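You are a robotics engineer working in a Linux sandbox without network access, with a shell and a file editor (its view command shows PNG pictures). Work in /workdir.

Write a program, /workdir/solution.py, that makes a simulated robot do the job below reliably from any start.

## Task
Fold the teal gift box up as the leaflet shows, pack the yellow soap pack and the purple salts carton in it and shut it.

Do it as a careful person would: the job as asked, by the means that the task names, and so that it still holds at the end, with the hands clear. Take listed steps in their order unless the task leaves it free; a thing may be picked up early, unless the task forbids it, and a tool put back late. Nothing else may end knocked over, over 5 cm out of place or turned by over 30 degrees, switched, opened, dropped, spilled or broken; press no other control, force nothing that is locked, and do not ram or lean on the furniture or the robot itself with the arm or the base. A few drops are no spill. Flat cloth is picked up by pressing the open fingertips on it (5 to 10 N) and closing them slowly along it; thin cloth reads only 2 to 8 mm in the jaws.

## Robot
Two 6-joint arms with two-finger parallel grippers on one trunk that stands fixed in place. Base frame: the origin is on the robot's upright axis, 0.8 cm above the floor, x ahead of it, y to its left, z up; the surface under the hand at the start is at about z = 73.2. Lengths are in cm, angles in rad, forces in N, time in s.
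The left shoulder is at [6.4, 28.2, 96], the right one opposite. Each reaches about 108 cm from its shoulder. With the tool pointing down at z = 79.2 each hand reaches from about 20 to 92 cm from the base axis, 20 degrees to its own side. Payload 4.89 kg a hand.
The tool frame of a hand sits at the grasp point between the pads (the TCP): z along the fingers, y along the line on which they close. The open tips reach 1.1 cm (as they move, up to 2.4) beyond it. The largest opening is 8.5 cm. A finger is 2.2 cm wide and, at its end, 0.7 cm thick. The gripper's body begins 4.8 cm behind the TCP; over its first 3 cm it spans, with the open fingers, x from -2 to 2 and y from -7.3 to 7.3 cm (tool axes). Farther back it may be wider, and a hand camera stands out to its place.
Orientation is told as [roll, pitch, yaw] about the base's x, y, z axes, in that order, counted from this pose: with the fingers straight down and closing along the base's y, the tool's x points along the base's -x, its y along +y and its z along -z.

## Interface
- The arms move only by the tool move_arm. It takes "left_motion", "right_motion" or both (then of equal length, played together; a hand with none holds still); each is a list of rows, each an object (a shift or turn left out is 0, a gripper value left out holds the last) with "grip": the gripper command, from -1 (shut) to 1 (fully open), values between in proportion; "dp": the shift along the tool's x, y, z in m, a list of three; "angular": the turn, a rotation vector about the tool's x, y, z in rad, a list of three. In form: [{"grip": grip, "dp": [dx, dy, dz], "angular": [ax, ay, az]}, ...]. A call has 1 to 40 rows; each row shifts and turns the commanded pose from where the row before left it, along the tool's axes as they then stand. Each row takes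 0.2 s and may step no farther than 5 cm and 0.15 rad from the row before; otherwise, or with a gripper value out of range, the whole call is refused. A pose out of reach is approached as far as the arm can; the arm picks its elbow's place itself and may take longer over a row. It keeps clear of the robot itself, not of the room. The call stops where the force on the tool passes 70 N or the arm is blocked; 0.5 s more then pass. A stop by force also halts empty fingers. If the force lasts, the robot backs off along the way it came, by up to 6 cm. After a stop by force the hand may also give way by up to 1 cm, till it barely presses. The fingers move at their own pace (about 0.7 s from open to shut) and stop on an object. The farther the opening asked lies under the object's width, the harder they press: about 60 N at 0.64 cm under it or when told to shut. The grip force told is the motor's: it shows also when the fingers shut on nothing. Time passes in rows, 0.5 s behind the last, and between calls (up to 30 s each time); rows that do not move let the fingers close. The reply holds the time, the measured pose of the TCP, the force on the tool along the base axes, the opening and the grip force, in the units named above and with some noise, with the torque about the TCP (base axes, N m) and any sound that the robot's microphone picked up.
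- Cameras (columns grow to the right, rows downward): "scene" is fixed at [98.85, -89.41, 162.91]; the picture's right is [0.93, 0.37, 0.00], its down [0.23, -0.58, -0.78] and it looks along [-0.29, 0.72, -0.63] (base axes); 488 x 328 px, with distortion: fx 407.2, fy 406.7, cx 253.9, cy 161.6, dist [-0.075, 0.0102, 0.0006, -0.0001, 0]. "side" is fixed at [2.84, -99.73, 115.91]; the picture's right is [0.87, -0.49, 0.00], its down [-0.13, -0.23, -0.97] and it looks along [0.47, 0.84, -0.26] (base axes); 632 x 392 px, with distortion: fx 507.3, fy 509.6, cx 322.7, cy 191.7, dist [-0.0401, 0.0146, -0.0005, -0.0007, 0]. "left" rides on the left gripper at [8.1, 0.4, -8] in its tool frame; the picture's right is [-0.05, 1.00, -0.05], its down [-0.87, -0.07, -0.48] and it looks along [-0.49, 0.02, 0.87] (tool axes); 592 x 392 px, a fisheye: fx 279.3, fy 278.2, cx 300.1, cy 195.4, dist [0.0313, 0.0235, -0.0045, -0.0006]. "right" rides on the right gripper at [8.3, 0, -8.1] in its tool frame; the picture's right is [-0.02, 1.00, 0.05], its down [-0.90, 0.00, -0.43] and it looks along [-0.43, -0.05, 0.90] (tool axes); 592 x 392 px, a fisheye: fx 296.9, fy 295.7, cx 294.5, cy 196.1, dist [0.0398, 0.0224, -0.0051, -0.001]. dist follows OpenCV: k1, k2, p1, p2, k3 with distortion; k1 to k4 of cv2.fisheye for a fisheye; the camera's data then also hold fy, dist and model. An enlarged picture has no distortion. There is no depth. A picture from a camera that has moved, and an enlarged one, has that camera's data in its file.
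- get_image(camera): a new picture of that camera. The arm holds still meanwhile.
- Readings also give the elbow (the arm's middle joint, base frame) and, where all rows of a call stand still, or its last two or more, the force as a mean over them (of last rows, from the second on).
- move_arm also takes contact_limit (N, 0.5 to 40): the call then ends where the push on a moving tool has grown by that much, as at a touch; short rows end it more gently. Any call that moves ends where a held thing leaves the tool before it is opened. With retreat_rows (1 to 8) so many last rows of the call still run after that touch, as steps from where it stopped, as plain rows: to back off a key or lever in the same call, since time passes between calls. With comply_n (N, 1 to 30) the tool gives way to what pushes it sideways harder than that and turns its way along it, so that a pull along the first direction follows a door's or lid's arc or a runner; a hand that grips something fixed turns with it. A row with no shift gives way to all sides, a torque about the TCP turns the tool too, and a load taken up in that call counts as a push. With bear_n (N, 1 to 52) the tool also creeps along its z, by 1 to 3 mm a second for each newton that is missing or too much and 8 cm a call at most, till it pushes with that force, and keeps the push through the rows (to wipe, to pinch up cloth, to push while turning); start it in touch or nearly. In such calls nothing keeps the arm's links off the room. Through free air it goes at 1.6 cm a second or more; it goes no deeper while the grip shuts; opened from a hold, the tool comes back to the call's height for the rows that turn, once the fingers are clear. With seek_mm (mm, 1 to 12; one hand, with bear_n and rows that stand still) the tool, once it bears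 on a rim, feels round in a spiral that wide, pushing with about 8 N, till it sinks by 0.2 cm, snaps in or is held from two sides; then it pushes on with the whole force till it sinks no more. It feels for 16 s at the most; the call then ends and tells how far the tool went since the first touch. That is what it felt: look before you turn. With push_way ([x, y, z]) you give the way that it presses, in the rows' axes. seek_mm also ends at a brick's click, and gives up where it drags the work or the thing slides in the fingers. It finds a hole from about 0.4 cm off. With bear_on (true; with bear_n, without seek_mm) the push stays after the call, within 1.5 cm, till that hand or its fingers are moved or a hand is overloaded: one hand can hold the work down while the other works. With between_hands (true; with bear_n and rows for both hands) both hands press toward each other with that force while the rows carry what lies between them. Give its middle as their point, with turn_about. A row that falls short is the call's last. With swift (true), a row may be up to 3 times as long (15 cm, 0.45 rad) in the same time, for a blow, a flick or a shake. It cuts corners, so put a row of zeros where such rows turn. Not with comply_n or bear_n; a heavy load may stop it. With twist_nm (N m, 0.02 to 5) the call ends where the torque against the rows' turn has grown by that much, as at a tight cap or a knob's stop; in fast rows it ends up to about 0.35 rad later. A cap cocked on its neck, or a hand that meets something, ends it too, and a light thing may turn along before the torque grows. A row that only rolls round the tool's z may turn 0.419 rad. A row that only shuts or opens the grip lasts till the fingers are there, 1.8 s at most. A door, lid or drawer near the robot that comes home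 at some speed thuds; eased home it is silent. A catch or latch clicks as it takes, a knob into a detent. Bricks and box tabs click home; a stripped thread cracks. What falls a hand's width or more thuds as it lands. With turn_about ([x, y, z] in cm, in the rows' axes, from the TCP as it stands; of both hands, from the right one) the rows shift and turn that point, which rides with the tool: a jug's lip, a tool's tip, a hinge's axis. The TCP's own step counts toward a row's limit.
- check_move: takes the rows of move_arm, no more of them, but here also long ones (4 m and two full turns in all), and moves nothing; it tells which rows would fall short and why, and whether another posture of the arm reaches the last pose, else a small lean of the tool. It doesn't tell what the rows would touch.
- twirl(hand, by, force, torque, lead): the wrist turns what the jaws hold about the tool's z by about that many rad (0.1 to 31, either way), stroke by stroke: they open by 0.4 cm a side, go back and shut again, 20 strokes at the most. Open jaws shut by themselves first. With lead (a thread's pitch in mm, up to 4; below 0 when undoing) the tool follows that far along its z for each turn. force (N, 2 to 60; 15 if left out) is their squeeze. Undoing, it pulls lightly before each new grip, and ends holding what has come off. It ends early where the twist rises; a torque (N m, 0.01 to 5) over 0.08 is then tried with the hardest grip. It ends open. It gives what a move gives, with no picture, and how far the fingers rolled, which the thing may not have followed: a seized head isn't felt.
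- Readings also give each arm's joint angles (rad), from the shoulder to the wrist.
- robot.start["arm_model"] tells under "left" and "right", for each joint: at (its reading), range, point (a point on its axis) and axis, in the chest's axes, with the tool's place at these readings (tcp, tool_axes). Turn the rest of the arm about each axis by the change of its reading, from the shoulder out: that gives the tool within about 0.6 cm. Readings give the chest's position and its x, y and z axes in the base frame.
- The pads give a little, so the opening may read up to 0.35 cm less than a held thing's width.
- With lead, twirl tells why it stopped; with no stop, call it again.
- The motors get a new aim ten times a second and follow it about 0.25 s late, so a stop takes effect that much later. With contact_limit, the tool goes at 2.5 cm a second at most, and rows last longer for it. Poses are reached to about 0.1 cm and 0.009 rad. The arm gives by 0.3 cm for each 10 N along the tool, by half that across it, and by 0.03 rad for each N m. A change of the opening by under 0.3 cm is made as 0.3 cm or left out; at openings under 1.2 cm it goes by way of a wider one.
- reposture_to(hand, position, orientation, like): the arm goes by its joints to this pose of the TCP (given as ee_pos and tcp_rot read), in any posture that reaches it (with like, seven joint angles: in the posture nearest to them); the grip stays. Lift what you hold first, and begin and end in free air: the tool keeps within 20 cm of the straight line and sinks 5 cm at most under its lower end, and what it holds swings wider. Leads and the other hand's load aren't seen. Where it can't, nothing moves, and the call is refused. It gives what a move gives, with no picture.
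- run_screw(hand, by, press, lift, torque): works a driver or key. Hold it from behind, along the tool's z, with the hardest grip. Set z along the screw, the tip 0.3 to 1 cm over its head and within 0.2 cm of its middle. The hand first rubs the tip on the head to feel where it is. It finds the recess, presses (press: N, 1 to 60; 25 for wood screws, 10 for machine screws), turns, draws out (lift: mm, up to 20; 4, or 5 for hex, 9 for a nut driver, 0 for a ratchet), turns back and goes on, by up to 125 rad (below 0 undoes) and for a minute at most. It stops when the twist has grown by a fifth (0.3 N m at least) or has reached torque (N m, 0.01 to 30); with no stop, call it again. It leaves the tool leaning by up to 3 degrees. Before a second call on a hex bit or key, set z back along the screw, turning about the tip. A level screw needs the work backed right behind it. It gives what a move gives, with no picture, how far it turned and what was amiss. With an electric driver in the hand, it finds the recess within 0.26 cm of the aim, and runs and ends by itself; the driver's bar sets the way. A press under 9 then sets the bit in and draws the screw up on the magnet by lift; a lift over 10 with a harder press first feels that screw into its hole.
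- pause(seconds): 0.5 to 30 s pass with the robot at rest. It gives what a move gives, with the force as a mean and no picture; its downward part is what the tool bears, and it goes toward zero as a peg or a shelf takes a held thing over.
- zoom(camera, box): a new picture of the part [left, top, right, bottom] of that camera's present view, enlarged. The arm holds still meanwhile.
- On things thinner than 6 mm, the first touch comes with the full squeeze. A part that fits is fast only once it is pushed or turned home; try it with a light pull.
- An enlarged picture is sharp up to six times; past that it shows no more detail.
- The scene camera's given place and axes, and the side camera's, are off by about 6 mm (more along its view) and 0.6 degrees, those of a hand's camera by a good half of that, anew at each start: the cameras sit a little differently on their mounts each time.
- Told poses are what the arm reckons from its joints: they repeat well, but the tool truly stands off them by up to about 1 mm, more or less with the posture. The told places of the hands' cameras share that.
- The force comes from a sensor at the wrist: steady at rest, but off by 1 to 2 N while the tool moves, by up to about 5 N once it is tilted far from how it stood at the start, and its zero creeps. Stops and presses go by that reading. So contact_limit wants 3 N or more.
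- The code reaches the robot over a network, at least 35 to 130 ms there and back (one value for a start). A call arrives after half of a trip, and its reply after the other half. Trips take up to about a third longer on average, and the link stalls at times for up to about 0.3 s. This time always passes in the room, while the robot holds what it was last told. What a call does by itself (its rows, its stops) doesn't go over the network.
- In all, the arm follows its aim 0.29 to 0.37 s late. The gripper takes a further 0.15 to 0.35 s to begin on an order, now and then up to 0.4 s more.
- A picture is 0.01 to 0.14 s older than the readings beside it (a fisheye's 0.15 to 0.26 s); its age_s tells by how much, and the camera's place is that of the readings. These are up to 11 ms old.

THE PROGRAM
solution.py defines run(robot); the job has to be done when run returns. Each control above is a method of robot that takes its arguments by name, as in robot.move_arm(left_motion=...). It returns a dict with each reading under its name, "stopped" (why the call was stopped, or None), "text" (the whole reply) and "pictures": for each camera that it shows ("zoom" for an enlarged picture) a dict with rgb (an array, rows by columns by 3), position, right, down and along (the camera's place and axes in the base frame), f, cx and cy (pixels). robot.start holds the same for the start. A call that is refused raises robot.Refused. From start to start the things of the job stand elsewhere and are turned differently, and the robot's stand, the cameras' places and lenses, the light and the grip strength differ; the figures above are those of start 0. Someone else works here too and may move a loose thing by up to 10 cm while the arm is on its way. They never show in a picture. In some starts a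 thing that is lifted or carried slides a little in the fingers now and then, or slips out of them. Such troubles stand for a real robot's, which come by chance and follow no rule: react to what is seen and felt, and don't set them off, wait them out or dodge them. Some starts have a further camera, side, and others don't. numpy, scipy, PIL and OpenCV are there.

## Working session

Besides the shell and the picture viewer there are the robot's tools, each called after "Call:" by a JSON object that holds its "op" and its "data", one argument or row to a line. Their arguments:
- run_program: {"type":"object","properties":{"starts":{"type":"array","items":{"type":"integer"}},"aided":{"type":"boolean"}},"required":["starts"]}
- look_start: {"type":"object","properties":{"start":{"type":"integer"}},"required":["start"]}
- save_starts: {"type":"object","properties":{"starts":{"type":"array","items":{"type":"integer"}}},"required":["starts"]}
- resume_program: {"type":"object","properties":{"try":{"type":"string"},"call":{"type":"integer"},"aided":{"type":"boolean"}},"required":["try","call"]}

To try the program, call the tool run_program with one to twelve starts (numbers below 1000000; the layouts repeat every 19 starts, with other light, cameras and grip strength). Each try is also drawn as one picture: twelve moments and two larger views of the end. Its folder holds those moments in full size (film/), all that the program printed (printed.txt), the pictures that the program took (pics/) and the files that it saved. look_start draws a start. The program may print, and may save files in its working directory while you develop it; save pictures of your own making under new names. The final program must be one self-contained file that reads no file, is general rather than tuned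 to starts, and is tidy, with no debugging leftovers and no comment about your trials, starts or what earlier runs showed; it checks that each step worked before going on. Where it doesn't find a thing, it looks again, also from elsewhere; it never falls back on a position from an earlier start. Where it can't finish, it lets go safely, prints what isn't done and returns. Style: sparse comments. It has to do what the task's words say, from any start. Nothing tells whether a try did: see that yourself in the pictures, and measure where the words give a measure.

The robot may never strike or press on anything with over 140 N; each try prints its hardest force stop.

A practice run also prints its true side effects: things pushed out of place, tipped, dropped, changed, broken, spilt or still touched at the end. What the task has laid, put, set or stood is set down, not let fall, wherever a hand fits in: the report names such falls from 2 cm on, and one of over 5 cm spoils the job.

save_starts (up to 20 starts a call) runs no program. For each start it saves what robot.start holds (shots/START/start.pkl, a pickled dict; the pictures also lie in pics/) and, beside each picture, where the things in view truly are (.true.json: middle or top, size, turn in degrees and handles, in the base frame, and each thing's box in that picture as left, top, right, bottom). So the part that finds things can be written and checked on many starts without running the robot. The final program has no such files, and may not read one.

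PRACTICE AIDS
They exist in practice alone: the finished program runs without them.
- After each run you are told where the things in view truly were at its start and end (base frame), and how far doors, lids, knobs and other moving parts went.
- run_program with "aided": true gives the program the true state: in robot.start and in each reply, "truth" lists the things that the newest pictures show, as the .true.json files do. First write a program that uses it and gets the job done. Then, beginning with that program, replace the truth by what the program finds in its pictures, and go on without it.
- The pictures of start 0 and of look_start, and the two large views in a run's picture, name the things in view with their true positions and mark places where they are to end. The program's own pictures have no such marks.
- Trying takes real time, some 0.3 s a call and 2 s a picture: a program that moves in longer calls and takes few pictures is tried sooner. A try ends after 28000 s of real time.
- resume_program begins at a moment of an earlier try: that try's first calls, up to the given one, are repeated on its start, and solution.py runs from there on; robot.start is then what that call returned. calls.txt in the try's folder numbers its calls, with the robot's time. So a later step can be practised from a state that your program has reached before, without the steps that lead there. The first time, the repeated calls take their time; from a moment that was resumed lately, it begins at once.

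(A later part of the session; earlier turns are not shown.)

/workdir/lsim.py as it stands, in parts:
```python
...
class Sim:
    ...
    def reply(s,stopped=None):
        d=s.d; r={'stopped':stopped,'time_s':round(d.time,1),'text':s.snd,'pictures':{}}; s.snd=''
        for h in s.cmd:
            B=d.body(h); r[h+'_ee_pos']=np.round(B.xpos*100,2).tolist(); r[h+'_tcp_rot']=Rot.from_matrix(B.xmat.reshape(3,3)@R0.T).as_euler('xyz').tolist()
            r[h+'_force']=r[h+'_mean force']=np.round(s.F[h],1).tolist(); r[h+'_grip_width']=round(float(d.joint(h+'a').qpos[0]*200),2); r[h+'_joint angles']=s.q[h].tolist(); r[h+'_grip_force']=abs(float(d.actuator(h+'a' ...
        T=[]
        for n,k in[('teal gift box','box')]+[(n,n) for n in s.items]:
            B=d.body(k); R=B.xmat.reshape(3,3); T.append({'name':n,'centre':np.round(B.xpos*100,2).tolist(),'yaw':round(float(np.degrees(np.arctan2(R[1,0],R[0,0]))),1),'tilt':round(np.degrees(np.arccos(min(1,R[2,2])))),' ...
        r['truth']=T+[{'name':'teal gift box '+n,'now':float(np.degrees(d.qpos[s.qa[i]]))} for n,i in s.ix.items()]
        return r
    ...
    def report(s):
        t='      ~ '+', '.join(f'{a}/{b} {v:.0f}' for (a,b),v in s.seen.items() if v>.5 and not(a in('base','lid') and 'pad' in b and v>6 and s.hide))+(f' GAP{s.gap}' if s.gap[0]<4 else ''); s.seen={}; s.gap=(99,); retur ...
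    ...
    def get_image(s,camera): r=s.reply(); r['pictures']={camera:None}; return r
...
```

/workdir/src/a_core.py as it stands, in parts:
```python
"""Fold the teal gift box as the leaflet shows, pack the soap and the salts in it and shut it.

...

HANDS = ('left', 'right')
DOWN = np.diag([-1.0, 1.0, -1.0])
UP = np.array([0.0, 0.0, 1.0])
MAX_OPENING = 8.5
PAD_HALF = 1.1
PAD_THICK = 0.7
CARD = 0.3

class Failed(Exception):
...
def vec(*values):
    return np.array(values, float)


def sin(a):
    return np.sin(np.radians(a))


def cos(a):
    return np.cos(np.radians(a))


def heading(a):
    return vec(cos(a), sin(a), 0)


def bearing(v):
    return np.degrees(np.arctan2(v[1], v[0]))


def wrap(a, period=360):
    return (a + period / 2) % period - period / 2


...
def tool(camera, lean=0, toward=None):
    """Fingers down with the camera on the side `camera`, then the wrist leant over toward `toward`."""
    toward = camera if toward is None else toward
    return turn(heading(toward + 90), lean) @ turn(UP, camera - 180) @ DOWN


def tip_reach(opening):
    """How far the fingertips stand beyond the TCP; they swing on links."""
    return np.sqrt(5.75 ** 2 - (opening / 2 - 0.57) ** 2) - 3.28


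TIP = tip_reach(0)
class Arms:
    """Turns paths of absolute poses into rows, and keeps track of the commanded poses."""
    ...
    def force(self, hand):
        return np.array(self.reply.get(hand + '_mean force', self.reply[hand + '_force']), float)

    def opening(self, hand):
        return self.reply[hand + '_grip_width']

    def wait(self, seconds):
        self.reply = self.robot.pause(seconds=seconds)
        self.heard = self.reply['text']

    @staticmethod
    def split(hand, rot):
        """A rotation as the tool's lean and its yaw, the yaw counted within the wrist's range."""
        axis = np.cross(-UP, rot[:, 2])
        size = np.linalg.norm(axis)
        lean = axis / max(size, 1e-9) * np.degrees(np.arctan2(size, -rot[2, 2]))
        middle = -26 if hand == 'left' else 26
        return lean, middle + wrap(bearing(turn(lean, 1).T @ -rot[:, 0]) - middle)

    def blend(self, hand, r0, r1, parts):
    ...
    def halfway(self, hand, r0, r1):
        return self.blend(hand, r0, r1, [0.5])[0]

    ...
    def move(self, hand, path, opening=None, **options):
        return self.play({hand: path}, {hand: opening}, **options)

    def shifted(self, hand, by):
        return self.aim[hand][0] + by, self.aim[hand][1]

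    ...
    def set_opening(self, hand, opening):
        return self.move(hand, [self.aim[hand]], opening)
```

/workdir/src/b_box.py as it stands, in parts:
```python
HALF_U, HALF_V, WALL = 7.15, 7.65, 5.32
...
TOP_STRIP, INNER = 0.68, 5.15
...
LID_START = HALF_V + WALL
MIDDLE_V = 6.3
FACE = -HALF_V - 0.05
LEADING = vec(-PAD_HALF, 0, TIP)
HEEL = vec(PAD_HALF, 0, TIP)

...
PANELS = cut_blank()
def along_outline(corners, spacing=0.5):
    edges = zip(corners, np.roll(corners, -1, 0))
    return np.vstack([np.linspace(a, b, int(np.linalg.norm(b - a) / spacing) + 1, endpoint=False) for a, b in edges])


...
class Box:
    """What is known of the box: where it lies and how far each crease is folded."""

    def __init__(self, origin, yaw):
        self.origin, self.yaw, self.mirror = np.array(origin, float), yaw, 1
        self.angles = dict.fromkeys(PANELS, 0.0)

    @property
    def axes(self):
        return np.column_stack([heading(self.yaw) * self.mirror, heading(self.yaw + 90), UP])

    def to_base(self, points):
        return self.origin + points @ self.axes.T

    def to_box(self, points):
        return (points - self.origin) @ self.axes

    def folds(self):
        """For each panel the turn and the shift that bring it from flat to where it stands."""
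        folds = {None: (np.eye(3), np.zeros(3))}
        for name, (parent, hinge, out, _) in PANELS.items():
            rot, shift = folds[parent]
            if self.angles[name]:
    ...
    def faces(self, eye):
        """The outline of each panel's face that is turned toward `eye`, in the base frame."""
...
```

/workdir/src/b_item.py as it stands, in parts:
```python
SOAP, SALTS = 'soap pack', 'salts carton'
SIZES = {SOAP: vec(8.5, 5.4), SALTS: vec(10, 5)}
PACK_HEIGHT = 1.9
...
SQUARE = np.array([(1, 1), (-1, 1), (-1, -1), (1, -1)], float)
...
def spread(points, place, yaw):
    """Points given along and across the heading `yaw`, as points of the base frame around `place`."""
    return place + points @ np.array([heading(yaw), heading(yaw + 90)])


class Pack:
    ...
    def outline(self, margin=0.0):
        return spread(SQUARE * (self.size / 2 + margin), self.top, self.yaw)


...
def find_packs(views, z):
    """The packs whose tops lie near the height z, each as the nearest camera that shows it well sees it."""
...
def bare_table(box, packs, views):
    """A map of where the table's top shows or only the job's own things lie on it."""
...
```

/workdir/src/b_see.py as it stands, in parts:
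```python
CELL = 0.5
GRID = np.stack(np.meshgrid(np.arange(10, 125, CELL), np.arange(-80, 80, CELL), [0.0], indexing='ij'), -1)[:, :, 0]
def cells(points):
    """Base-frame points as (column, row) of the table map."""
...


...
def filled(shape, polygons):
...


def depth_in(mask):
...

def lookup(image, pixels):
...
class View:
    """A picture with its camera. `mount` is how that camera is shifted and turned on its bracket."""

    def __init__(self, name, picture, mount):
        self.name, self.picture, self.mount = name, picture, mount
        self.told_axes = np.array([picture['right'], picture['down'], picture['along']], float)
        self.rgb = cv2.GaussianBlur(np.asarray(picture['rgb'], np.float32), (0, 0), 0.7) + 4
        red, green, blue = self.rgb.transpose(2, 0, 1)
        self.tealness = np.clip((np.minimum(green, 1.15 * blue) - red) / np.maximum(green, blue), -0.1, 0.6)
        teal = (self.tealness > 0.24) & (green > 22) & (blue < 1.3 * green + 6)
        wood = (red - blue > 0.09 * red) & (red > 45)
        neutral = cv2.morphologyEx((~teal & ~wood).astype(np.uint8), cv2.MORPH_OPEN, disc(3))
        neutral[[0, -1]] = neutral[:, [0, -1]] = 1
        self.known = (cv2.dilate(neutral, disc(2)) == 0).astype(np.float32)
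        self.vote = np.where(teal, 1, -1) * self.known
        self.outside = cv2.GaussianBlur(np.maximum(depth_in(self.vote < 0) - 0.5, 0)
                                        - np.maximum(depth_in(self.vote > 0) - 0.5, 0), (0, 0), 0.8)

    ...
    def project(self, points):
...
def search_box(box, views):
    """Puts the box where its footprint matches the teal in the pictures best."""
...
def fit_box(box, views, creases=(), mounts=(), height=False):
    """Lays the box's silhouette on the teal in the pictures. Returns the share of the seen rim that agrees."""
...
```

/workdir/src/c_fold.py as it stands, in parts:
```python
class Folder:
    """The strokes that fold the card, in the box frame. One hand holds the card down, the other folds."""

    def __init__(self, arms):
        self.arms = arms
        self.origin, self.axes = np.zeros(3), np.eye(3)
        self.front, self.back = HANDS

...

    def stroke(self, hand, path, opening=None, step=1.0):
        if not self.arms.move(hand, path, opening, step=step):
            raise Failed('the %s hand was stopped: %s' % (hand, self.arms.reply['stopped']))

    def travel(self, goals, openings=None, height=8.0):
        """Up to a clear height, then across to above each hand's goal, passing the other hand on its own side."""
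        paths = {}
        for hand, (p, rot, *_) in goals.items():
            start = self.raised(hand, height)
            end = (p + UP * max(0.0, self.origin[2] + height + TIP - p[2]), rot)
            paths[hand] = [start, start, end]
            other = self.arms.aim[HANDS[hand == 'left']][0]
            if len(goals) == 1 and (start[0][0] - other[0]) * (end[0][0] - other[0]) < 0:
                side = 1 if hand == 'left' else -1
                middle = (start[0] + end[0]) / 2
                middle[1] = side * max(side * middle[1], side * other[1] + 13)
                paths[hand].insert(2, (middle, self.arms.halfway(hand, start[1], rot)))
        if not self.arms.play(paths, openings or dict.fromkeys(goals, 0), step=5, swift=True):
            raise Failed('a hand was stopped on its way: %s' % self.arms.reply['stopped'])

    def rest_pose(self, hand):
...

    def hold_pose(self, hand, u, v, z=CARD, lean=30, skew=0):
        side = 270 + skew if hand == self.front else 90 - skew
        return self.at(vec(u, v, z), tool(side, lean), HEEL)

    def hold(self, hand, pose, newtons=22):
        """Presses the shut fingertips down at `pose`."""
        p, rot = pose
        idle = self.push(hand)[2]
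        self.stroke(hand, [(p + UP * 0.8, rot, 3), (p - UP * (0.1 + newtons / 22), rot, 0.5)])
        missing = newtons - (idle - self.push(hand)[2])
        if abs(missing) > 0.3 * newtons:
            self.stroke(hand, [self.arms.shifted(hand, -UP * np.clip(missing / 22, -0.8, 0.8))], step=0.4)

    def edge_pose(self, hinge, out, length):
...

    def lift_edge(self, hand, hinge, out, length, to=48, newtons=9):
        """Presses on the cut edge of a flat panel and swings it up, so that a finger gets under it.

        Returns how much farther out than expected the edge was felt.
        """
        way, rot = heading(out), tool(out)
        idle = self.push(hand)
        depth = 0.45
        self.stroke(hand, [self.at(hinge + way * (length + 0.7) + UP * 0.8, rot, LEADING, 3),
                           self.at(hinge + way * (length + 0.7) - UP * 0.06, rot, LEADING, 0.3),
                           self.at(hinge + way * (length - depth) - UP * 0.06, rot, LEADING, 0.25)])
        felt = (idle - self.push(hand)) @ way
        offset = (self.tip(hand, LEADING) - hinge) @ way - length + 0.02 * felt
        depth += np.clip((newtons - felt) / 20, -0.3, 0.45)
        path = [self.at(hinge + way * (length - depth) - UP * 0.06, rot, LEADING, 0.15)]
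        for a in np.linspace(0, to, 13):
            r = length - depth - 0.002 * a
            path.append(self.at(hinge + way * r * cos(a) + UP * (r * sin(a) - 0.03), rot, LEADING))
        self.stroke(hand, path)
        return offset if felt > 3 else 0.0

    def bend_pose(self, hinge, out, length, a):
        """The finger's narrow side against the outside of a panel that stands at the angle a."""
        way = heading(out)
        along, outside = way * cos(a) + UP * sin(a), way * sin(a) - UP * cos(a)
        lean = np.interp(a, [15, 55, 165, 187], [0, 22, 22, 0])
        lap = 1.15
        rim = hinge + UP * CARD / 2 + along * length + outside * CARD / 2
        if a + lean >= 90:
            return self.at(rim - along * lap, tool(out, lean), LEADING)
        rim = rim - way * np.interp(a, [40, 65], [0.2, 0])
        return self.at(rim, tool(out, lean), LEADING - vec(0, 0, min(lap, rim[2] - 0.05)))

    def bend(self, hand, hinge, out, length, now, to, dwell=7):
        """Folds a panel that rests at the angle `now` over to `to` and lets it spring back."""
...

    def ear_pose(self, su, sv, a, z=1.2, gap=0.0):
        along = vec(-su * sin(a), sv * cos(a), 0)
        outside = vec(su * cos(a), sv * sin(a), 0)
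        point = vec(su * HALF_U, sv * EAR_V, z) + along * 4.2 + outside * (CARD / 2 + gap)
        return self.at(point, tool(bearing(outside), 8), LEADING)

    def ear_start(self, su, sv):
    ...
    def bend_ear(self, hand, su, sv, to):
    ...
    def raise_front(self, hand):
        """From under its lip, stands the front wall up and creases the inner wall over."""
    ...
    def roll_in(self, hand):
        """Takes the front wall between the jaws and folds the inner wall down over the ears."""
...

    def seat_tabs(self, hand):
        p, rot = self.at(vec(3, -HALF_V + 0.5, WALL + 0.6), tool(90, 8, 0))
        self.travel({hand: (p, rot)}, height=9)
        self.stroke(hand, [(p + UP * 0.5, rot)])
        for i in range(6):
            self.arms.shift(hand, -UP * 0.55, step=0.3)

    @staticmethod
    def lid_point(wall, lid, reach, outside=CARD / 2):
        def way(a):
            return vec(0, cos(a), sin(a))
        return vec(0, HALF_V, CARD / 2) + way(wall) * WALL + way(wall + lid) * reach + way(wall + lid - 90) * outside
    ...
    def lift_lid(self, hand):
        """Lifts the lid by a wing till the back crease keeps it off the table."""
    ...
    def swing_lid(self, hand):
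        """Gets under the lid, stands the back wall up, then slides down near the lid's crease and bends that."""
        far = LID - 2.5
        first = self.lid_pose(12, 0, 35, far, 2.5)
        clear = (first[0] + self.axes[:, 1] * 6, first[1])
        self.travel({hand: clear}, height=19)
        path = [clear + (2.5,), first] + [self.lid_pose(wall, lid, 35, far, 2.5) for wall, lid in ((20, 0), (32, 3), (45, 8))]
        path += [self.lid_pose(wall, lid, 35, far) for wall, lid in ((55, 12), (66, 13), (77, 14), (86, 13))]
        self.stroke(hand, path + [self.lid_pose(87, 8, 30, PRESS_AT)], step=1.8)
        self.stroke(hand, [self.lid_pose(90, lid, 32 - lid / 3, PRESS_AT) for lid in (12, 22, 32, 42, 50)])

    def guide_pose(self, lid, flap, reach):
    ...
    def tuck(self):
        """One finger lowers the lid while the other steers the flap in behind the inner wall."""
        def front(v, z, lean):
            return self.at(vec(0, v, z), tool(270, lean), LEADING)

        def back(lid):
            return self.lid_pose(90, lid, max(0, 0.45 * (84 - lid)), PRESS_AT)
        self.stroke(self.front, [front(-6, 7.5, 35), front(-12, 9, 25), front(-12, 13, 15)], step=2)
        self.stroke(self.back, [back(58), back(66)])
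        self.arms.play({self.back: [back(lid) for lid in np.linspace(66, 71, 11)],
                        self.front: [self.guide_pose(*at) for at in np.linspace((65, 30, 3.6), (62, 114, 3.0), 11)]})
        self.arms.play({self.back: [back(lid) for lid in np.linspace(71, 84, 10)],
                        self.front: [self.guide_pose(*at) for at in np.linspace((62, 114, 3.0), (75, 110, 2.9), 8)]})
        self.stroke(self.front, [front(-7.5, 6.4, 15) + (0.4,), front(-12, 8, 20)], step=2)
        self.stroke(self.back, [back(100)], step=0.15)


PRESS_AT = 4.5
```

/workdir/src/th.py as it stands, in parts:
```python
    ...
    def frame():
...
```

```bash
cd /workdir && python3 - <<'E'
s=open('src/c_fold.py').read()
a=s.index('    def __init__(self, arms):'); b=s.index('    def stroke(')
s=s[:a]+'''    def __init__(self, arms, box):
        self.arms, self.box = arms, box
        self.back, self.front = HANDS[::box.mirror]

    def at(self, point, rot, part=vec(0, 0, TIP), step=None):
        """The TCP's pose that puts `part` of the tool on `point` of the box frame."""
        pose = self.box.to_base(point - rot @ part), self.box.axes @ rot * vec(1, self.box.mirror, 1)
        return pose if step is None else pose + (step,)

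    def push(self, hand):
        return -self.arms.force(hand) @ self.box.axes

    def above(self, pose, height):
        p, rot = pose[:2]
        return p + UP * max(0.0, self.box.origin[2] + height + TIP - p[2]), rot

    def raised(self, hand, height):
        return self.above(self.arms.aim[hand], height)

'''+s[b:]
s=s.replace('''        for hand, (p, rot, *_) in goals.items():
            start = self.raised(hand, height)
            end = (p + UP * max(0.0, self.origin[2] + height + TIP - p[2]), rot)
''','''        for hand, goal in goals.items():
            start, end = self.raised(hand, height), self.above(goal, height)
''').replace("self.arms.aim[HANDS[hand == 'left']][0]","self.arms.aim[OTHER[hand]][0]").replace("halfway(hand, start[1], rot)","halfway(hand, start[1], end[1])")
a=s.index('    def hold_pose('); b=s.index('    def hold(')
s=s[:a]+'''    def viewing_pose(self, hand, height=18):
        return self.at(vec(6, -5 if hand == self.front else 22, height), tool(180, 15, 0), np.zeros(3))

    def hold_pose(self, hand, u, v, z=CARD, lean=30):
        return self.at(vec(u, v, z), tool(bearing(self.box.axes[1] * OUTWARD[hand]), lean), HEEL)

'''+s[b:]
s=s.replace("side = 1 if hand == 'left' else -1","side = OUTWARD[hand]")
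a=s.index('    def lift_edge('); b=s.index('    def bend_pose(')
s=s[:a]+'''    def lift_edge(self, hand, hinge, out, length, newtons=9):
        """Presses on the cut edge of a flat panel and swings it up, so that a finger gets under it."""
        def pose(reach, z, step=None):
            return self.at(hinge + way * reach + UP * (table + z), tool(out), LEADING, step)

        way, idle, table, depth = heading(out), self.push(hand), 0.0, 0.45
        self.stroke(hand, [pose(length + 0.8, 0.8, 2.5), pose(length + 0.8, -0.3, 0.3)])
        table = np.clip((idle - self.push(hand))[2] / STIFFNESS - 0.3, -0.3, 0.2)
        self.stroke(hand, [pose(length + 0.8, -0.05), pose(length - depth, -0.05, 0.25)])
        depth += np.clip((newtons - (idle - self.push(hand)) @ way) / 20, -0.3, 0.45)
        path = [pose(length - depth, -0.05, 0.15)]
        for a in np.linspace(0, 48, 13):
            r = length - depth - 0.002 * a
            path.append(pose(r * cos(a), r * sin(a) - 0.03))
        self.stroke(hand, path)

'''+s[b:]
s=s.replace('self.axes','self.box.axes')
a=s.index('    def ear_pose(')
s=s[:a]+'''    def side_grip(self, camera):
        a = self.box.angles['side', -1]
        return self.at(vec(-HALF_U - 3.5 * cos(a), 2.5, 2.2), tool(camera))

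    def drag(self, hand, camera, route):
        """Slides the blank along `route` by its standing side."""
        self.stroke(hand, [self.side_grip(camera)], step=1.5)
        self.arms.set_opening(hand, 0)
        path = []
        for middle, yaw in route:
            self.box.place(middle, yaw)
            path.append(self.side_grip(camera))
        self.arms.move(hand, path, step=2.5)
        self.arms.set_opening(hand, 3)

'''+s[a:]
a=s.index('    def seat_tabs('); b=s.index('    @staticmethod\n    def lid_point')
s=s[:a]+'''    def seat_tabs(self, hand):
        """Presses on the top of the front wall till its tabs click."""
        p, rot = self.at(vec(3, -HALF_V + 0.5, WALL + 0.6), tool(90, 8, 0))
        self.travel({hand: (p, rot)}, height=9)
        idle = self.push(hand)[2]
        self.stroke(hand, [(p + UP * 0.5, rot), (p - UP * 0.3, rot, 0.3)])
        for _ in range(10):
            if 'click' in self.arms.heard or idle - self.push(hand)[2] > 56 or not self.arms.shift(hand, -UP * 0.45, step=0.25):
                break

'''+s[b:]
s=s[:s.index('\n\nPRESS_AT')]
s=s.replace('''        self.stroke(self.back, [back(100)], step=0.15)
''','''        self.stroke(self.back, [back(100)], step=0.15)
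        self.arms.wait(10)
        self.arms.shift(self.back, UP * 1.5, step=0.15)
''')
open('src/c_fold.py','w').write(s)

s=open('src/a_core.py').read()
s=s.replace("HANDS = ('left', 'right')\n","HANDS = ('left', 'right')\nOTHER = {'left': 'right', 'right': 'left'}\nOUTWARD = {'left': 1, 'right': -1}\n").replace("PAD_THICK = 0.7\n","STIFFNESS = 19.0\n")
open('src/a_core.py','w').write(s)
s=open('src/b_box.py').read()
s=s.replace("MIDDLE_V = 6.3\n","MIDDLE_V = 6.3\nPRESS_AT = 4.5\nPACK_FRONT = -5.3\n").replace('''    def to_base(''','''    @property
    def middle(self):
        return self.to_base(vec(0, MIDDLE_V, 0))

    def place(self, middle, yaw):
        self.origin[:2], self.yaw = (middle - heading(yaw + 90) * MIDDLE_V)[:2], yaw

    def to_base(''')
open('src/b_box.py','w').write(s)
E
cat >> src/b_see.py <<'E'


def search_crease(box, views, crease, angles):
    """Sets the crease to the angle at which the box's silhouette covers the teal best."""
    def cover(angle):
        box.angles[crease] = angle
        return sum((filled(view.rgb.shape, [view.project(face) for face in box.faces(view.eye)]) * view.vote).sum() for view in views)

    expected = box.angles[crease]
    box.angles[crease] = max([expected, *angles], key=lambda angle: cover(angle) - 4 * abs(angle - expected))


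def search_ear(box, views, ear):
    """Sets the ear to the angle at which its brown top edge shows."""
    def line(angle):
        box.angles[ear] = angle
        rot, shift = box.folds()[ear]
        points = box.to_base(strips @ rot.T + shift)
        teal = np.array([lookup(view.tealness, view.project(points)) for view in views])
        flanks = np.maximum(teal[:, ::2] - teal[:, 1:2], 0)
        return flanks.min(1).mean() + 0.3 * flanks.mean()

    _, su, sv = ear
    strips = np.array([[(su * 12.33, sv * v, CARD / 2 + off) for v in np.linspace(8.3, 11.3, 16)] for off in (-0.45, 0, 0.45)])
    box.angles[ear] = max(range(-60, 130), key=line)


class Eyes:
    def __init__(self, arms):
        self.arms = arms
        self.mounts = {camera: np.zeros(6) for camera in HANDS + ('scene',)}
        self.first = [View(arms.robot.start['pictures'][camera], mount) for camera, mount in self.mounts.items()]

    def take(self, *cameras):
        self.arms.wait(0.5)
        return [View(self.arms.robot.get_image(camera=camera)['pictures'][camera], self.mounts[camera]) for camera in cameras]
E
sed -i 's/def __init__(self, name, picture, mount):/def __init__(self, picture, mount):/; s/self.name, self.picture, self.mount = name, picture, mount/self.picture, self.mount = picture, mount/' src/b_see.py
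cat > src/e_plan.py <<'E'


FINGER_ROOM = along_outline(np.array([(-16, -20), (-9, -31), (9, -31), (16, -20), (16, 20), (8, 32), (-8, 32), (-16, 20)]), 1.5)
HAND_ROOM = along_outline(np.array([(-25, -17), (-8, -38), (8, -38), (25, -17), (25, 21), (8, 44), (-8, 44), (-25, 21)]), 1.5)
BLANK = along_outline(cv2.convexHull(np.vstack([p[3] for p in PANELS.values()]).astype(np.float32))[:, 0] - vec(0, MIDDLE_V), 1.5)
ROBOT_FRONT = 21


class Table:
    """Chooses where on the table the box is folded, how it gets there and where the packs wait meanwhile."""

    def __init__(self, bare):
        unblocked = bare | ((np.cumsum(bare, 0) == 0) & (GRID[..., 0] > ROBOT_FRONT))
        self.support, self.room = (CELL * (depth_in(mask) - depth_in(~mask)) for mask in (bare, unblocked))

    @staticmethod
    def lack(chart, points, wanted):
        return max(0.0, wanted - lookup(chart, cells(points)).min())

    def work_place(self, yaw):
        def cost(middle):
            return (3 * self.lack(self.support, spread(FINGER_ROOM, middle, yaw), 3)
                    + self.lack(self.room, spread(HAND_ROOM, middle, yaw), 3) + 0.1 * abs(middle[0] - 58) + 0.15 * abs(middle[1]))
        return min((vec(x, y, 0) for x in range(48, 74) for y in range(-10, 11)), key=cost)

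    def route(self, box, goal, yaw):
        """Slides to a place with room to turn, turns there and slides on."""
        def by_way_of(via):
            stops = np.array([[*box.middle[:2], box.yaw], [*via, box.yaw], [*via, yaw], [*goal[:2], yaw]])
            legs = [np.linspace(a, b, int(np.linalg.norm((b - a) / (1.5, 1.5, 4))) + 2)[1:] for a, b in zip(stops, stops[1:])]
            return [(vec(x, y, 0), a) for x, y, a in np.vstack(legs)]

        def cost(route):
            outlines = [spread(BLANK, *pose) for pose in route]
            return sum(0.5 + self.lack(self.room, points, 3) ** 2 + 0.1 * self.lack(self.support, points, 0) for points in outlines)
        return min((by_way_of(goal[:2] + (x, y)) for x in range(-10, 15, 2) for y in range(-12, 13, 3)), key=cost)

    @staticmethod
    def swept(route):
        """How far each place of the map is from where the blank and the fingers will be."""
        shapes = [spread(BLANK, *pose) for pose in route] + [spread(FINGER_ROOM, *route[-1])]
        shapes.append(spread(SQUARE * (17, 3) - (0, MIDDLE_V), *route[0]))
        return CELL * depth_in(filled(GRID.shape, [cells(shape) for shape in shapes]) == 0)

    def waiting_place(self, pack, other, swept):
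        def distance(point):
            return np.linalg.norm((GRID - point)[..., :2], axis=-1)

        room = np.minimum(self.room, distance(other.top) - 6)
        lack = np.maximum.reduce([7 - swept, 7 - self.support, 9.5 - room, 36 - GRID[..., 0], distance(0) - 85]).clip(0)
        cost = 20 * lack + distance(pack.top)
        return GRID[min(zip(*np.unravel_index(np.argsort(cost, None)[:1500:5], cost.shape)),
                        key=lambda cell: cost[cell] + 20 * self.lack(room, np.linspace(pack.top, GRID[cell], 20), 7))]
E
cat > src/d_pack.py <<'E'


class Packer:
    """Takes the packs up and sets them down, on the table or side by side in the box."""

    def __init__(self, folder, eyes):
        self.hands, self.arms, self.box, self.eyes = folder, folder.arms, folder.box, eyes

    @staticmethod
    def grip_pose(top, camera, pack, depth=PACK_HEIGHT - 0.35):
        """Jaws across a pack whose top is at `top`, their tips `depth` under it."""
        return top + UP * (tip_reach(pack.size[1]) - depth), tool(camera)

    def squeeze(self, hand, pack):
        """Closes by small steps, so that the pack is held no harder than it needs."""
        for opening in pack.size[1] - vec(-0.16, 0.15, 0.46, 0.77):
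            self.arms.move(hand, [self.arms.aim[hand]] * 2, opening)
            if self.arms.reply[hand + '_grip_force'] > 10:
                if self.arms.opening(hand) < pack.size[1] + 0.5:
                    return
                break
        raise Failed('the %s is not squarely in the jaws' % pack.name)

    def pick(self, hand, pack):
        """Looks at the pack from close above and grips it. Returns it as seen there."""
        for _ in range(3):
            aim = self.grip_pose(pack.top, 180 + wrap(pack.yaw, 180), pack)
            self.hands.travel({hand: aim}, {hand: MAX_OPENING}, height=9)
            seen = find_packs(self.eyes.take(hand), pack.top[2]).get(pack.name)
            if seen is None:
                break
            moved, turned = np.linalg.norm(seen.top - pack.top), wrap(seen.yaw - pack.yaw, 180)
            if moved < 2.5 and abs(turned) < 15:
                p, rot = self.grip_pose(seen.top, 180 + wrap(pack.yaw, 180) + turned, seen)
                self.hands.stroke(hand, [self.hands.above((p, rot), 8), (p + UP * 2.5, rot)], seen.size[1] + 2.2, step=2)
                if not self.arms.move(hand, [(p, rot)], step=0.5, contact_limit=8):
                    raise Failed('the fingers met something beside the %s' % pack.name)
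                self.squeeze(hand, seen)
                return seen
            pack = seen
        raise Failed('the %s is not where it was' % pack.name)

    def carry(self, hand, path):
        self.hands.stroke(hand, path, step=2.5)
        if self.arms.reply[hand + '_grip_force'] < 3:
            raise Failed('a pack slipped out of the %s hand' % hand)

    def set_down(self, hand, pack, pose):
        p, rot = pose
        self.carry(hand, [(p + UP * 1.0, rot, 1.2)])
        self.arms.move(hand, [(p - UP * 0.15, rot)], step=0.35, contact_limit=6)
        self.arms.set_opening(hand, pack.size[1] + 0.7)

    def set_aside(self, hand, pack, place):
        pack = self.pick(hand, pack)
        pack.top[:2], pack.yaw = place[:2], 0
        p, rot = self.grip_pose(pack.top, 180, pack)
        self.carry(hand, [self.arms.shifted(hand, UP * 1.2) + (0.6,), (p + UP * 1.2, rot)])
        self.set_down(hand, pack, (p, rot))
        self.hands.stroke(hand, [self.hands.raised(hand, 10)], MAX_OPENING, step=2)

    def in_box(self, pack, v, foot, *depth):
        return self.grip_pose(self.box.to_base(vec(0, v, foot + PACK_HEIGHT)), bearing(-self.box.axes[:, 0]), pack, *depth)

    def lift_in(self, hand, pack, v, foot):
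        pose = self.in_box(pack, v, foot)
        self.carry(hand, [self.hands.raised(hand, 7.2) + (1.5,), self.hands.above(pose, 7.2)])
        self.set_down(hand, pack, pose)

    def push_forward(self, pack):
        """Slides a pack on the box's floor to the front wall, to make room behind it."""
        def pusher(v, z):
            return hands.at(vec(np.clip(u, -2, 2), v, z), tool(270), vec(PAD_HALF, 0, tip_reach(4)))

        hands, u = self.hands, self.box.to_box(pack.top)[0]
        behind, end = min(self.box.to_box(pack.outline())[:, 1].max() + 0.7, 4.5), PACK_FRONT + pack.size[1]
        held = hands.hold_pose(hands.back, 0, LID_START + 5)
        hands.travel({hands.front: pusher(behind, 1.2), hands.back: held}, {hands.front: 4, hands.back: 0})
        hands.hold(hands.back, held, 10)
        hands.stroke(hands.front, [pusher(behind, 3.2) + (2,), pusher(behind, 1.2), pusher(end, 1.2) + (0.6,), pusher(end, 1.2),
                                   pusher(end + 0.5, 1.2), pusher(end + 0.5, 8) + (3,)])

    def pack_first(self, hand, pack):
        self.lift_in(hand, self.pick(hand, pack), -0.2, CARD)
        self.hands.stroke(hand, [self.hands.raised(hand, 8)], step=2)

    def pack_second(self, hand, pack, first):
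        """There is no room for a finger between the packs, so this one is taken anew by its very top."""
        pack, stacked = self.pick(hand, pack), CARD + PACK_HEIGHT
        self.lift_in(hand, pack, -1.2, stacked)
        self.hands.stroke(hand, [self.in_box(pack, -1.2, stacked, 0.55)])
        self.squeeze(hand, pack)
        v = self.box.to_box(first.outline())[:, 1].max() + 0.3 + pack.size[1] / 2
        self.carry(hand, [self.in_box(pack, -1.2, stacked + 0.4, 0.55), self.in_box(pack, v, stacked + 0.4, 0.55) + (1,)])
        self.hands.stroke(hand, [self.in_box(pack, v, CARD + 0.6, 0.55)], step=0.4)
        self.arms.set_opening(hand, pack.size[1] + 0.4)
        self.hands.stroke(hand, [self.hands.raised(hand, 8)], step=2)
E
cat > src/f_job.py <<'E'


ATTEMPTS = 4


class Job:
    def __init__(self, robot):
        self.arms = Arms(robot)
        self.eyes = Eyes(self.arms)
        self.box = Box((0, 0, 73.5), 0)
        self.hands = Folder(self.arms, self.box)
        self.packer = self.table = None
        self.packs, self.views, self.loose = {}, [], []

    def persist(self, what, act, check):
        """Repeats a step till its check passes."""
        for attempt in range(ATTEMPTS):
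            try:
                act(attempt)
            except Failed as trouble:
                print('%s: %s' % (what, trouble))
                self.let_go()
            if check():
                return
        raise Failed('could not ' + what)

    def let_go(self):
        """Sets down a pack that is still held, opens the jaws and raises both hands."""
        arms = self.arms
        for hand in HANDS:
            if arms.opening(hand) > 4 and arms.reply[hand + '_grip_force'] > 5:
                arms.shift(hand, UP * (self.box.origin[2] + TIP - arms.aim[hand][0][2]), step=0.5, contact_limit=4)
            if arms.opening(hand) > 0.15:
                arms.set_opening(hand, arms.opening(hand) + 1.2)
        for hand in HANDS:
            arms.move(hand, [self.hands.raised(hand, 12)], step=1.5)

    def look_from(self, x, y, apart, height, rot):
        poses = {hand: (vec(x, y + apart * side, self.box.origin[2] + height), rot(side)) for hand, side in OUTWARD.items()}
        self.hands.travel(poses, dict.fromkeys(HANDS, MAX_OPENING), height=14)
        return self.eyes.take(*HANDS)

    def look_widely(self, x=52, apart=32):
        return self.look_from(x, 0, apart, 25, lambda side: tool(180, 10, 0))

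    def find_blank(self, views):
        for x in (None, 46, 62):
            views = views if x is None else self.look_widely(x, 22) + self.eyes.take('scene')
            search_box(self.box, views)
            if fit_box(self.box, views) > 0.35:
                return
        raise Failed('the gift box was not found')

    def survey(self):
        """Finds the blank, the table and the packs, and learns how the hand cameras sit."""
        box, mounts = self.box, [self.eyes.mounts[hand] for hand in HANDS]
        views = self.eyes.first
        for _ in range(ATTEMPTS):
            self.find_blank(views)
            x, y = np.clip(box.middle[0] - 6, 44, 62), box.middle[1]
            views = views + self.look_widely(x) + self.look_from(x + 4, y, 16, 20, lambda side: tool(180 - 85 * side))
            self.feel_table()
            views += self.look_from(x, y, 18, 22, lambda side: tool(180 + 30 * side, 10, 30 * side))
            close = views[:2] + views[3:]
            if fit_box(box, close, mounts=mounts) > 0.85 and fit_box(box, close[-2:]) > 0.85:
                break
            views = views[-2:] + self.eyes.take('scene')
        else:
            raise Failed('the pictures of the blank do not agree')
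        box.yaw = wrap(box.yaw - 90) + 90
        box.mirror = 1 if box.yaw < 90 else -1
        self.hands = Folder(self.arms, box)
        self.packer = Packer(self.hands, self.eyes)
        self.packs = find_packs(views, box.origin[2] + PACK_HEIGHT)
        for name in SIZES.keys() - self.packs.keys():
            self.seek_pack(name)
        self.table = Table(bare_table(box, self.packs.values(), views))

    def feel_table(self):
        hand = 'left' if self.box.origin[1] > self.box.middle[1] else 'right'
        p, rot = self.box.origin + UP * (TIP + 2.5), self.arms.aim[hand][1]
        self.hands.travel({hand: (p, rot)})
        self.hands.stroke(hand, [(p, rot)], step=2)
        if self.arms.shift(hand, -UP * 5, step=0.4, contact_limit=5):
            raise Failed('the table was not felt')
        self.arms.wait(0.5)
        self.arms.aim[hand] = self.arms.pose(hand)
        self.box.origin[2] = self.arms.aim[hand][0][2] - TIP - CARD + 0.04

    def seek_pack(self, name):
        for x, apart in ((52, 32), (62, 42), (44, 44), (62, 18)):
            found = find_packs(self.look_widely(x, apart) + self.eyes.take('scene'), self.box.origin[2] + PACK_HEIGHT)
            if name in found:
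                self.packs[name] = found[name]
                return
        raise Failed('the %s was not found' % name)

    def measure(self, views):
        box = self.box
        ears = [crease for crease in self.loose if crease[0] == 'ear']
        walls = [crease for crease in self.loose if crease not in ears]
        fit_box(box, views)
        for crease in walls:
            search_crease(box, views, crease, range(0, 111, 10))
        agreement = fit_box(box, views, walls)
        for ear in ears:
            if box.angles['side', ear[1]] > 60:
                search_ear(box, views, ear)
            else:
                box.angles[ear] = 0.0
        return agreement

    def inspect(self):
        """Looks at the box from above and brings its place and its creases up to date."""
        for attempt in range(3):
            if abs(wrap(self.box.yaw, 180)) < 20:
                self.hands.travel({hand: self.hands.viewing_pose(hand, 18 + 3 * attempt) for hand in HANDS}, height=12)
                self.views = self.eyes.take(*HANDS)
            else:
                x, y = self.box.origin[:2]
                self.views = self.look_from(min(x, 68), y, 15, 22, lambda side: tool(180, 10, 0))
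            if self.measure(self.views) > 0.6:
                return
            search_box(self.box, self.look_widely(apart=20))
        raise Failed('the box does not look as it should')

    def approach(self, goals, openings=None):
        """Brings the hands over their places, one after the other, and makes sure that the box is still there."""
        for hand, goal in goals.items():
            self.hands.travel({hand: goal}, openings)
        view, = self.eyes.take(next(iter(goals)))
        card = np.vstack([0.7 * face + 0.3 * face.mean(0) for face in self.box.faces(view.eye)])
        votes = lookup(view.vote, view.project(card))
        if (votes < -0.5).sum() > 0.12 * (np.abs(votes) > 0.5).sum():
            raise Failed('the box is not where it was')

    @staticmethod
    def hand_for(pack):
        return 'left' if pack.top[1] > 0 else 'right'

    def make_room(self, route):
        """Sets the packs aside where they lie in the way of the blank or the fingers."""
        swept = self.table.swept(route)
        for name, other in ((SOAP, SALTS), (SALTS, SOAP)):
            def clear():
                return lookup(swept, cells(along_outline(self.packs[name].outline()))).min() > 1

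            def act(attempt):
                pack = self.packs[name]
                self.stand_by(OTHER[self.hand_for(pack)], pack.top)
                self.packer.set_aside(self.hand_for(pack), pack, self.table.waiting_place(pack, self.packs[other], swept))

            def check():
                self.seek_pack(name)
                return clear()

            if not clear():
                self.persist('set the %s aside' % name, act, check)

    def stand_by(self, hand, work):
        """Keeps an idle hand well to its own side of the work."""
        p, rot = self.arms.aim[hand]
        if (p[1] - work[1]) * OUTWARD[hand] < 27:
            self.hands.travel({hand: (vec(50, work[1] + 30 * OUTWARD[hand], self.box.origin[2] + 20), tool(180))}, height=12)

    def fold_panel(self, crease, worker, hold_at, wanted, slack, to, dwell=7, offset=0.0):
        """Lifts a flat panel by its edge and bends it over so far that it springs back to the wanted angle."""
        hands, angles, (_, hinge, out, outline) = self.hands, self.box.angles, PANELS[crease]
        length = np.max((outline - hinge[:2]) @ heading(out)[:2])
        self.loose.append(crease)

        def act(attempt):
            nonlocal to
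            now, holder = angles[crease], OTHER[worker]
            if now > 0.6 * wanted:
                to = min(to + 1.6 * (wanted - now), 186)
            held = hands.hold_pose(holder, *hold_at)
            self.stand_by(holder, self.box.to_base(hinge))
            self.approach({worker: hands.edge_pose(hinge, out, length), holder: held})
            hands.hold(holder, held)
            if now < 14:
                hands.lift_edge(worker, hinge, out, length, 9 + 2 * attempt)
            hands.bend(worker, hinge + vec(0, offset, 0), out, length, now, to, dwell)
            angles[crease] = wanted

        def check():
            self.inspect()
            return angles[crease] > wanted - slack

        self.persist('fold a %s up' % (crease if crease == 'flap' else crease[0]), act, check)

    def fold_side(self, su, worker, hold_u):
        self.loose += [('ear', su, 1), ('ear', su, -1)]
        self.fold_panel(('side', su), worker, (hold_u, 0), 91, 5, 164)

    def bring_round(self, hand, goal, yaw):
        """Turns the blank across the robot, so that each hand has one end of it."""
        box = self.box

        def act(attempt):
            camera = 90 if (box.axes[0, 1] < 0) else 270
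            route = self.table.route(box, goal, box.yaw + wrap(yaw - box.yaw))
            self.stand_by(OTHER[hand], min([box.origin, goal], key=lambda p: p[1] * OUTWARD[hand]))
            self.approach({hand: self.hands.side_grip(camera)}, {hand: 4})
            self.hands.drag(hand, camera, route)

        def there():
            return np.linalg.norm((box.middle - goal)[:2]) < 2.5 and abs(wrap(box.yaw - yaw)) < 6

        def check():
            self.inspect()
            return there()

        if not there():
            self.persist('turn the blank', act, check)

    def fold_sides(self):
        yaw = 90 - 90 * self.box.mirror
        goal = self.table.work_place(yaw)
        self.make_room(self.table.route(self.box, goal, yaw))
        worker = 'right' if self.box.yaw > yaw else 'left'
        self.fold_side(-1, worker, 4)
        self.bring_round(worker, goal, yaw)
        self.fold_side(1, self.hands.back, -2.6)

    def fold_ears(self):
        hands, angles = self.hands, self.box.angles
        to = {('ear', su, sv): 150 for sv in (1, -1) for su in (-1, 1)}

        def act(attempt):
            for sv in (1, -1):
                worker, holder = (hands.back, hands.front)[::sv]
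                ears = [ear for ear in to if ear[2] == sv and angles[ear] < 84]
                for ear in ears:
                    if ear == ears[0]:
                        held = hands.hold_pose(holder, 0, -sv * 3)
                        hands.travel({holder: hands.rest_pose(holder)})
                        self.approach({worker: hands.ear_start(*ear[1:]), holder: held})
                        hands.hold(holder, held)
                    else:
                        hands.travel({worker: hands.ear_start(*ear[1:])})
                    if angles[ear] > 55:
                        to[ear] = min(to[ear] + 1.5 * (89 - angles[ear]), 168)
                    hands.bend_ear(worker, *ear[1:], to[ear])
                    angles[ear] = 88

        def check():
            self.inspect()
            return min(angles[ear] for ear in to) >= 82

        self.persist('fold the ears in', act, check)

    def fold_front(self):
        hands, angles = self.hands, self.box.angles
        hinge, length = vec(0, -LID_START, 0), TOP_STRIP + INNER
        self.loose = [crease for crease in self.loose if crease[0] != 'ear' or crease[2] > 0]

        def act(attempt):
            held = hands.hold_pose(hands.back, 0, 3)
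            self.approach({hands.front: hands.edge_pose(hinge, 270, length), hands.back: held})
            hands.hold(hands.back, held)
            if angles['front'] < 25:
                hands.lift_edge(hands.front, hinge, 270, length, 9 + 2 * attempt)
                hands.raise_front(hands.front)
            hands.roll_in(hands.front)
            hands.seat_tabs(hands.back)
            self.arms.set_opening(hands.front, 3)
            for hand in (hands.back, hands.front):
                hands.stroke(hand, [hands.raised(hand, 9)], step=3)

        def check():
            angles.update(front=90, strip=90, inner=90)
            self.inspect()
            search_crease(self.box, self.views, 'front', range(0, 91, 5))
            return angles['front'] > 80

        self.persist('lock the front wall', act, check)

    def fold_lid_edges(self):
        back = self.hands.back
        self.fold_panel(('wing', 1), back, (-4, LID_START + 8), 95, 6, 168, offset=2.5)
        self.fold_panel(('wing', -1), back, (2.6, LID_START + 8), 95, 6, 168, offset=2.5)
        self.fold_panel('flap', back, (0, LID_START + 3), 50, 12, 97, dwell=0.5)

    def packed(self, name):
        """Looks into the box for the pack, and over the table if it isn't there."""
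        self.inspect()
        pack = find_packs(self.views, self.box.origin[2] + CARD + PACK_HEIGHT).get(name)
        if pack and np.abs(self.box.to_box(pack.outline())[:, :2]).max() < HALF_V:
            self.packs[name] = pack
            return True
        self.seek_pack(name)
        return False

    def pack(self):
        def free_hand(name):
            hand = self.hand_for(self.packs[name])
            self.hands.travel({OTHER[hand]: self.hands.rest_pose(OTHER[hand])})
            return hand

        def at_front():
            return self.packed(SOAP) and self.box.to_box(self.packs[SOAP].outline())[:, 1].max() < 1.1

        self.persist('pack the soap', lambda _: self.packer.pack_first(free_hand(SOAP), self.packs[SOAP]), lambda: self.packed(SOAP))
        self.persist('make room for the salts', lambda _: self.packer.push_forward(self.packs[SOAP]), at_front)
        self.persist('pack the salts', lambda _: self.packer.pack_second(free_hand(SALTS), self.packs[SALTS], self.packs[SOAP]),
                     lambda: self.packed(SALTS))

    def shut(self):
        hands, angles = self.hands, self.box.angles
        held = hands.hold_pose(hands.front, 0, -HALF_V + 0.15, z=WALL + CARD, lean=35)
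        self.approach({hands.back: hands.rest_pose(hands.back), hands.front: held})
        hands.hold(hands.front, held, 10)
        hands.lift_lid(hands.back)
        hands.swing_lid(hands.back)
        hands.tuck()
        angles.update(back=90, lid=90, flap=90)
        hands.travel({hand: hands.at(vec(-13, -14 if hand == hands.front else 14, 14), tool(180, 10)) for hand in HANDS},
                     dict.fromkeys(HANDS, MAX_OPENING), height=14)
        self.arms.wait(5)
        views = self.eyes.take(*HANDS)
        search_crease(self.box, views, 'lid', range(0, 91, 10))
        fit_box(self.box, views, ['back', 'lid'])


def run(robot):
    job = Job(robot)
    steps = [('find the things', job.survey), ('fold the sides up', job.fold_sides), ('fold the ears in', job.fold_ears),
             ('lock the front wall', job.fold_front), ('fold the wings and the flap', job.fold_lid_edges),
             ('pack the soap and the salts', job.pack), ('shut the lid', job.shut)]
    for done, (_, step) in enumerate(steps):
        try:
            step()
        except (Failed, robot.Refused) as trouble:
            job.let_go()
            print('Stopped: %s. Not done: %s.' % (trouble, '; '.join(name for name, _ in steps[done:])))
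            return
    print('The box is folded, packed and shut.')
E
cat > src/x_truth.py <<'E'

# ---- development only ----
SH={'left side':'Ls','right side':'Rs','left front ear':'Lfe','right front ear':'Rfe','left back ear':'Lbe','right back ear':'Rbe','front wall':'F','wall top':'T','inner wall':'I','back wall':'B','lid':'lid','left lid wing':'Lw','right lid wing':'Rw','lid flap':'fl'}
import sys,pickle,builtins,traceback
np.set_printoptions(precision=2,suppress=True,linewidth=200)
def true_name(c,m):
    if isinstance(c,str): return {'front':'front wall','strip':'wall top','inner':'inner wall','back':'back wall','lid':'lid','flap':'lid flap'}.get(c)
    s='right' if c[1]*m>0 else 'left'
    return {'side':s+' side','wing':s+' lid wing','ear':s+(' back ear' if c[-1]>0 else ' front ear')}.get(c[0])
class Spy:
    def __init__(s,robot):
        s.robot=robot; s.Refused=robot.Refused; s.start=robot.start; s.th={}; s.last={}; s.note(robot.start); s.local=type(robot).__name__=='Sim'; s.log=sys.stdout if s.local else open('log.txt','w'); s.n=0; s.quiet=False
    def note(s,r):
        for t in r.get('truth') or []: s.th[t['name'].replace('teal gift box ', '')] = t
    def say(s,*a): builtins.print(*a,file=s.log,flush=True)
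    def ang(s,n): return s.th[n]['now'] if n in s.th else float('nan')
    def __getattr__(s,name):
        def f(**kw):
            r=getattr(s.robot,name)(**kw); s.note(r); s.n+=1
            if name in('move_arm','pause') and not s.quiet:
                fr=sys._getframe(1); names=[]
                while fr: names.append(fr.f_code.co_name); fr=fr.f_back
                tag=[n for n in names if n not in('play','move','stroke','shift','wait','set_opening')][0]
                o=o0=f"{s.n} {tag} t={r['time_s']:.0f}"
                if 'teal gift box' in s.th:
                    b=s.th['teal gift box']; cur={v:round(s.th[k]['now']) for k,v in SH.items() if k in s.th}; cur['box']='%.1f,%.1f,%.0f'%(*b['centre'][:2],b['yaw'])+(' TILT%d'%b['tilt'] if b['tilt'] else '')
                    for k,v in (('yellow soap pack','soap'),('purple salts carton','salts')):
                        if k in s.th: cur[v]='%.1f,%.1f,%.1f,%.0f'%(*s.th[k]['centre'],s.th[k]['yaw'])+(' TILT%d'%s.th[k]['tilt'] if s.th[k].get('tilt') else '')
                    o+=''.join(f' {k}={v}' for k,v in cur.items() if s.last.get(k,0)!=v); s.last=cur
                for h in HANDS:
                    F=np.array(r.get(h+'_mean force',r[h+'_force']))
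                    if np.linalg.norm(F)>3 and (h+'_motion' in kw or name=='pause'): o+=f' {h[0]}F=%.0f,%.0f,%.0f'%tuple(F)
                    if h+'_motion' in kw and 0.05<r[h+'_grip_width']<8.3: o+=f" w={r[h+'_grip_width']}/{r[h+'_grip_force']:.0f}"
                ex=[l for l in r['text'].split('\n') if l and not l.startswith(('left_','right_','chest','time_s','left joints','right joints'))]
                o+=(' !! '+' | '.join(ex)[:200] if ex else '')+(' STOP' if r['stopped'] else '')+(s.robot.report()[7:].rstrip() if s.local else '')
                if o!=o0 or tag not in('travel','take'): s.say(o)
            return r
        return f
def snapshot(job):
    b=job.box; return dict(origin=b.origin.copy(),yaw=b.yaw,mirror=b.mirror,angles=dict(b.angles),loose=list(job.loose),mounts={k:v.copy() for k,v in job.eyes.mounts.items()},packs={k:(p.top,p.yaw,p.size) for k,p in job.packs.items()})
_run=run
def run(robot):
    global print
    spy=Spy(robot); rec=[]
    def print(*a): spy.say('PRINT',*a); spy.local or builtins.print(*a)
    def state(job,tag,before=None):
        b=job.box; t=spy.th.get('teal gift box',{'centre':[0,0],'yaw':0})
        spy.say(f'  == {tag} n={spy.n} err',b.origin[:2]-t['centre'][:2],'%.1f'%wrap(b.yaw-t['yaw']),*[f'{SH[true_name(c,b.mirror)]}={a:.0f}/{spy.ang(true_name(c,b.mirror)):.0f}' for c,a in b.angles.items() if c in job.loose or (a and c in('front','back','lid'))])
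        rec.append(dict(n=spy.n,tag=tag,before=before,after=snapshot(job),truth=dict(spy.th))); spy.local or pickle.dump(rec,open('rec.pkl','wb'))
    def watch(name):
        f=getattr(Job,name)
        def g(job,*a):
            before=snapshot(job); r=f(job,*a); state(job,name+(' %.2f'%r if r is not None else ''),before); return r
        setattr(Job,name,g)
    for n in('survey','measure','shut','fold_front'): watch(n)
    if 'dev' in globals(): return dev(spy)
    _run(spy)
E
cat > mk.sh <<'E'
#!/bin/bash
# mk.sh [final | devfile]
cd /workdir/src; P="a_core.py b_box.py b_see.py b_item.py e_plan.py c_fold.py d_pack.py f_job.py"
if [ "$1" = final ]; then cat $P > ../solution.py; else cat $P x_truth.py ${1:+$1.py} > ../solution.py; fi
E
./mk.sh; python3 -m pyflakes solution.py 2>&1 | head
```

```text
python3.13: No module named pyflakes
```

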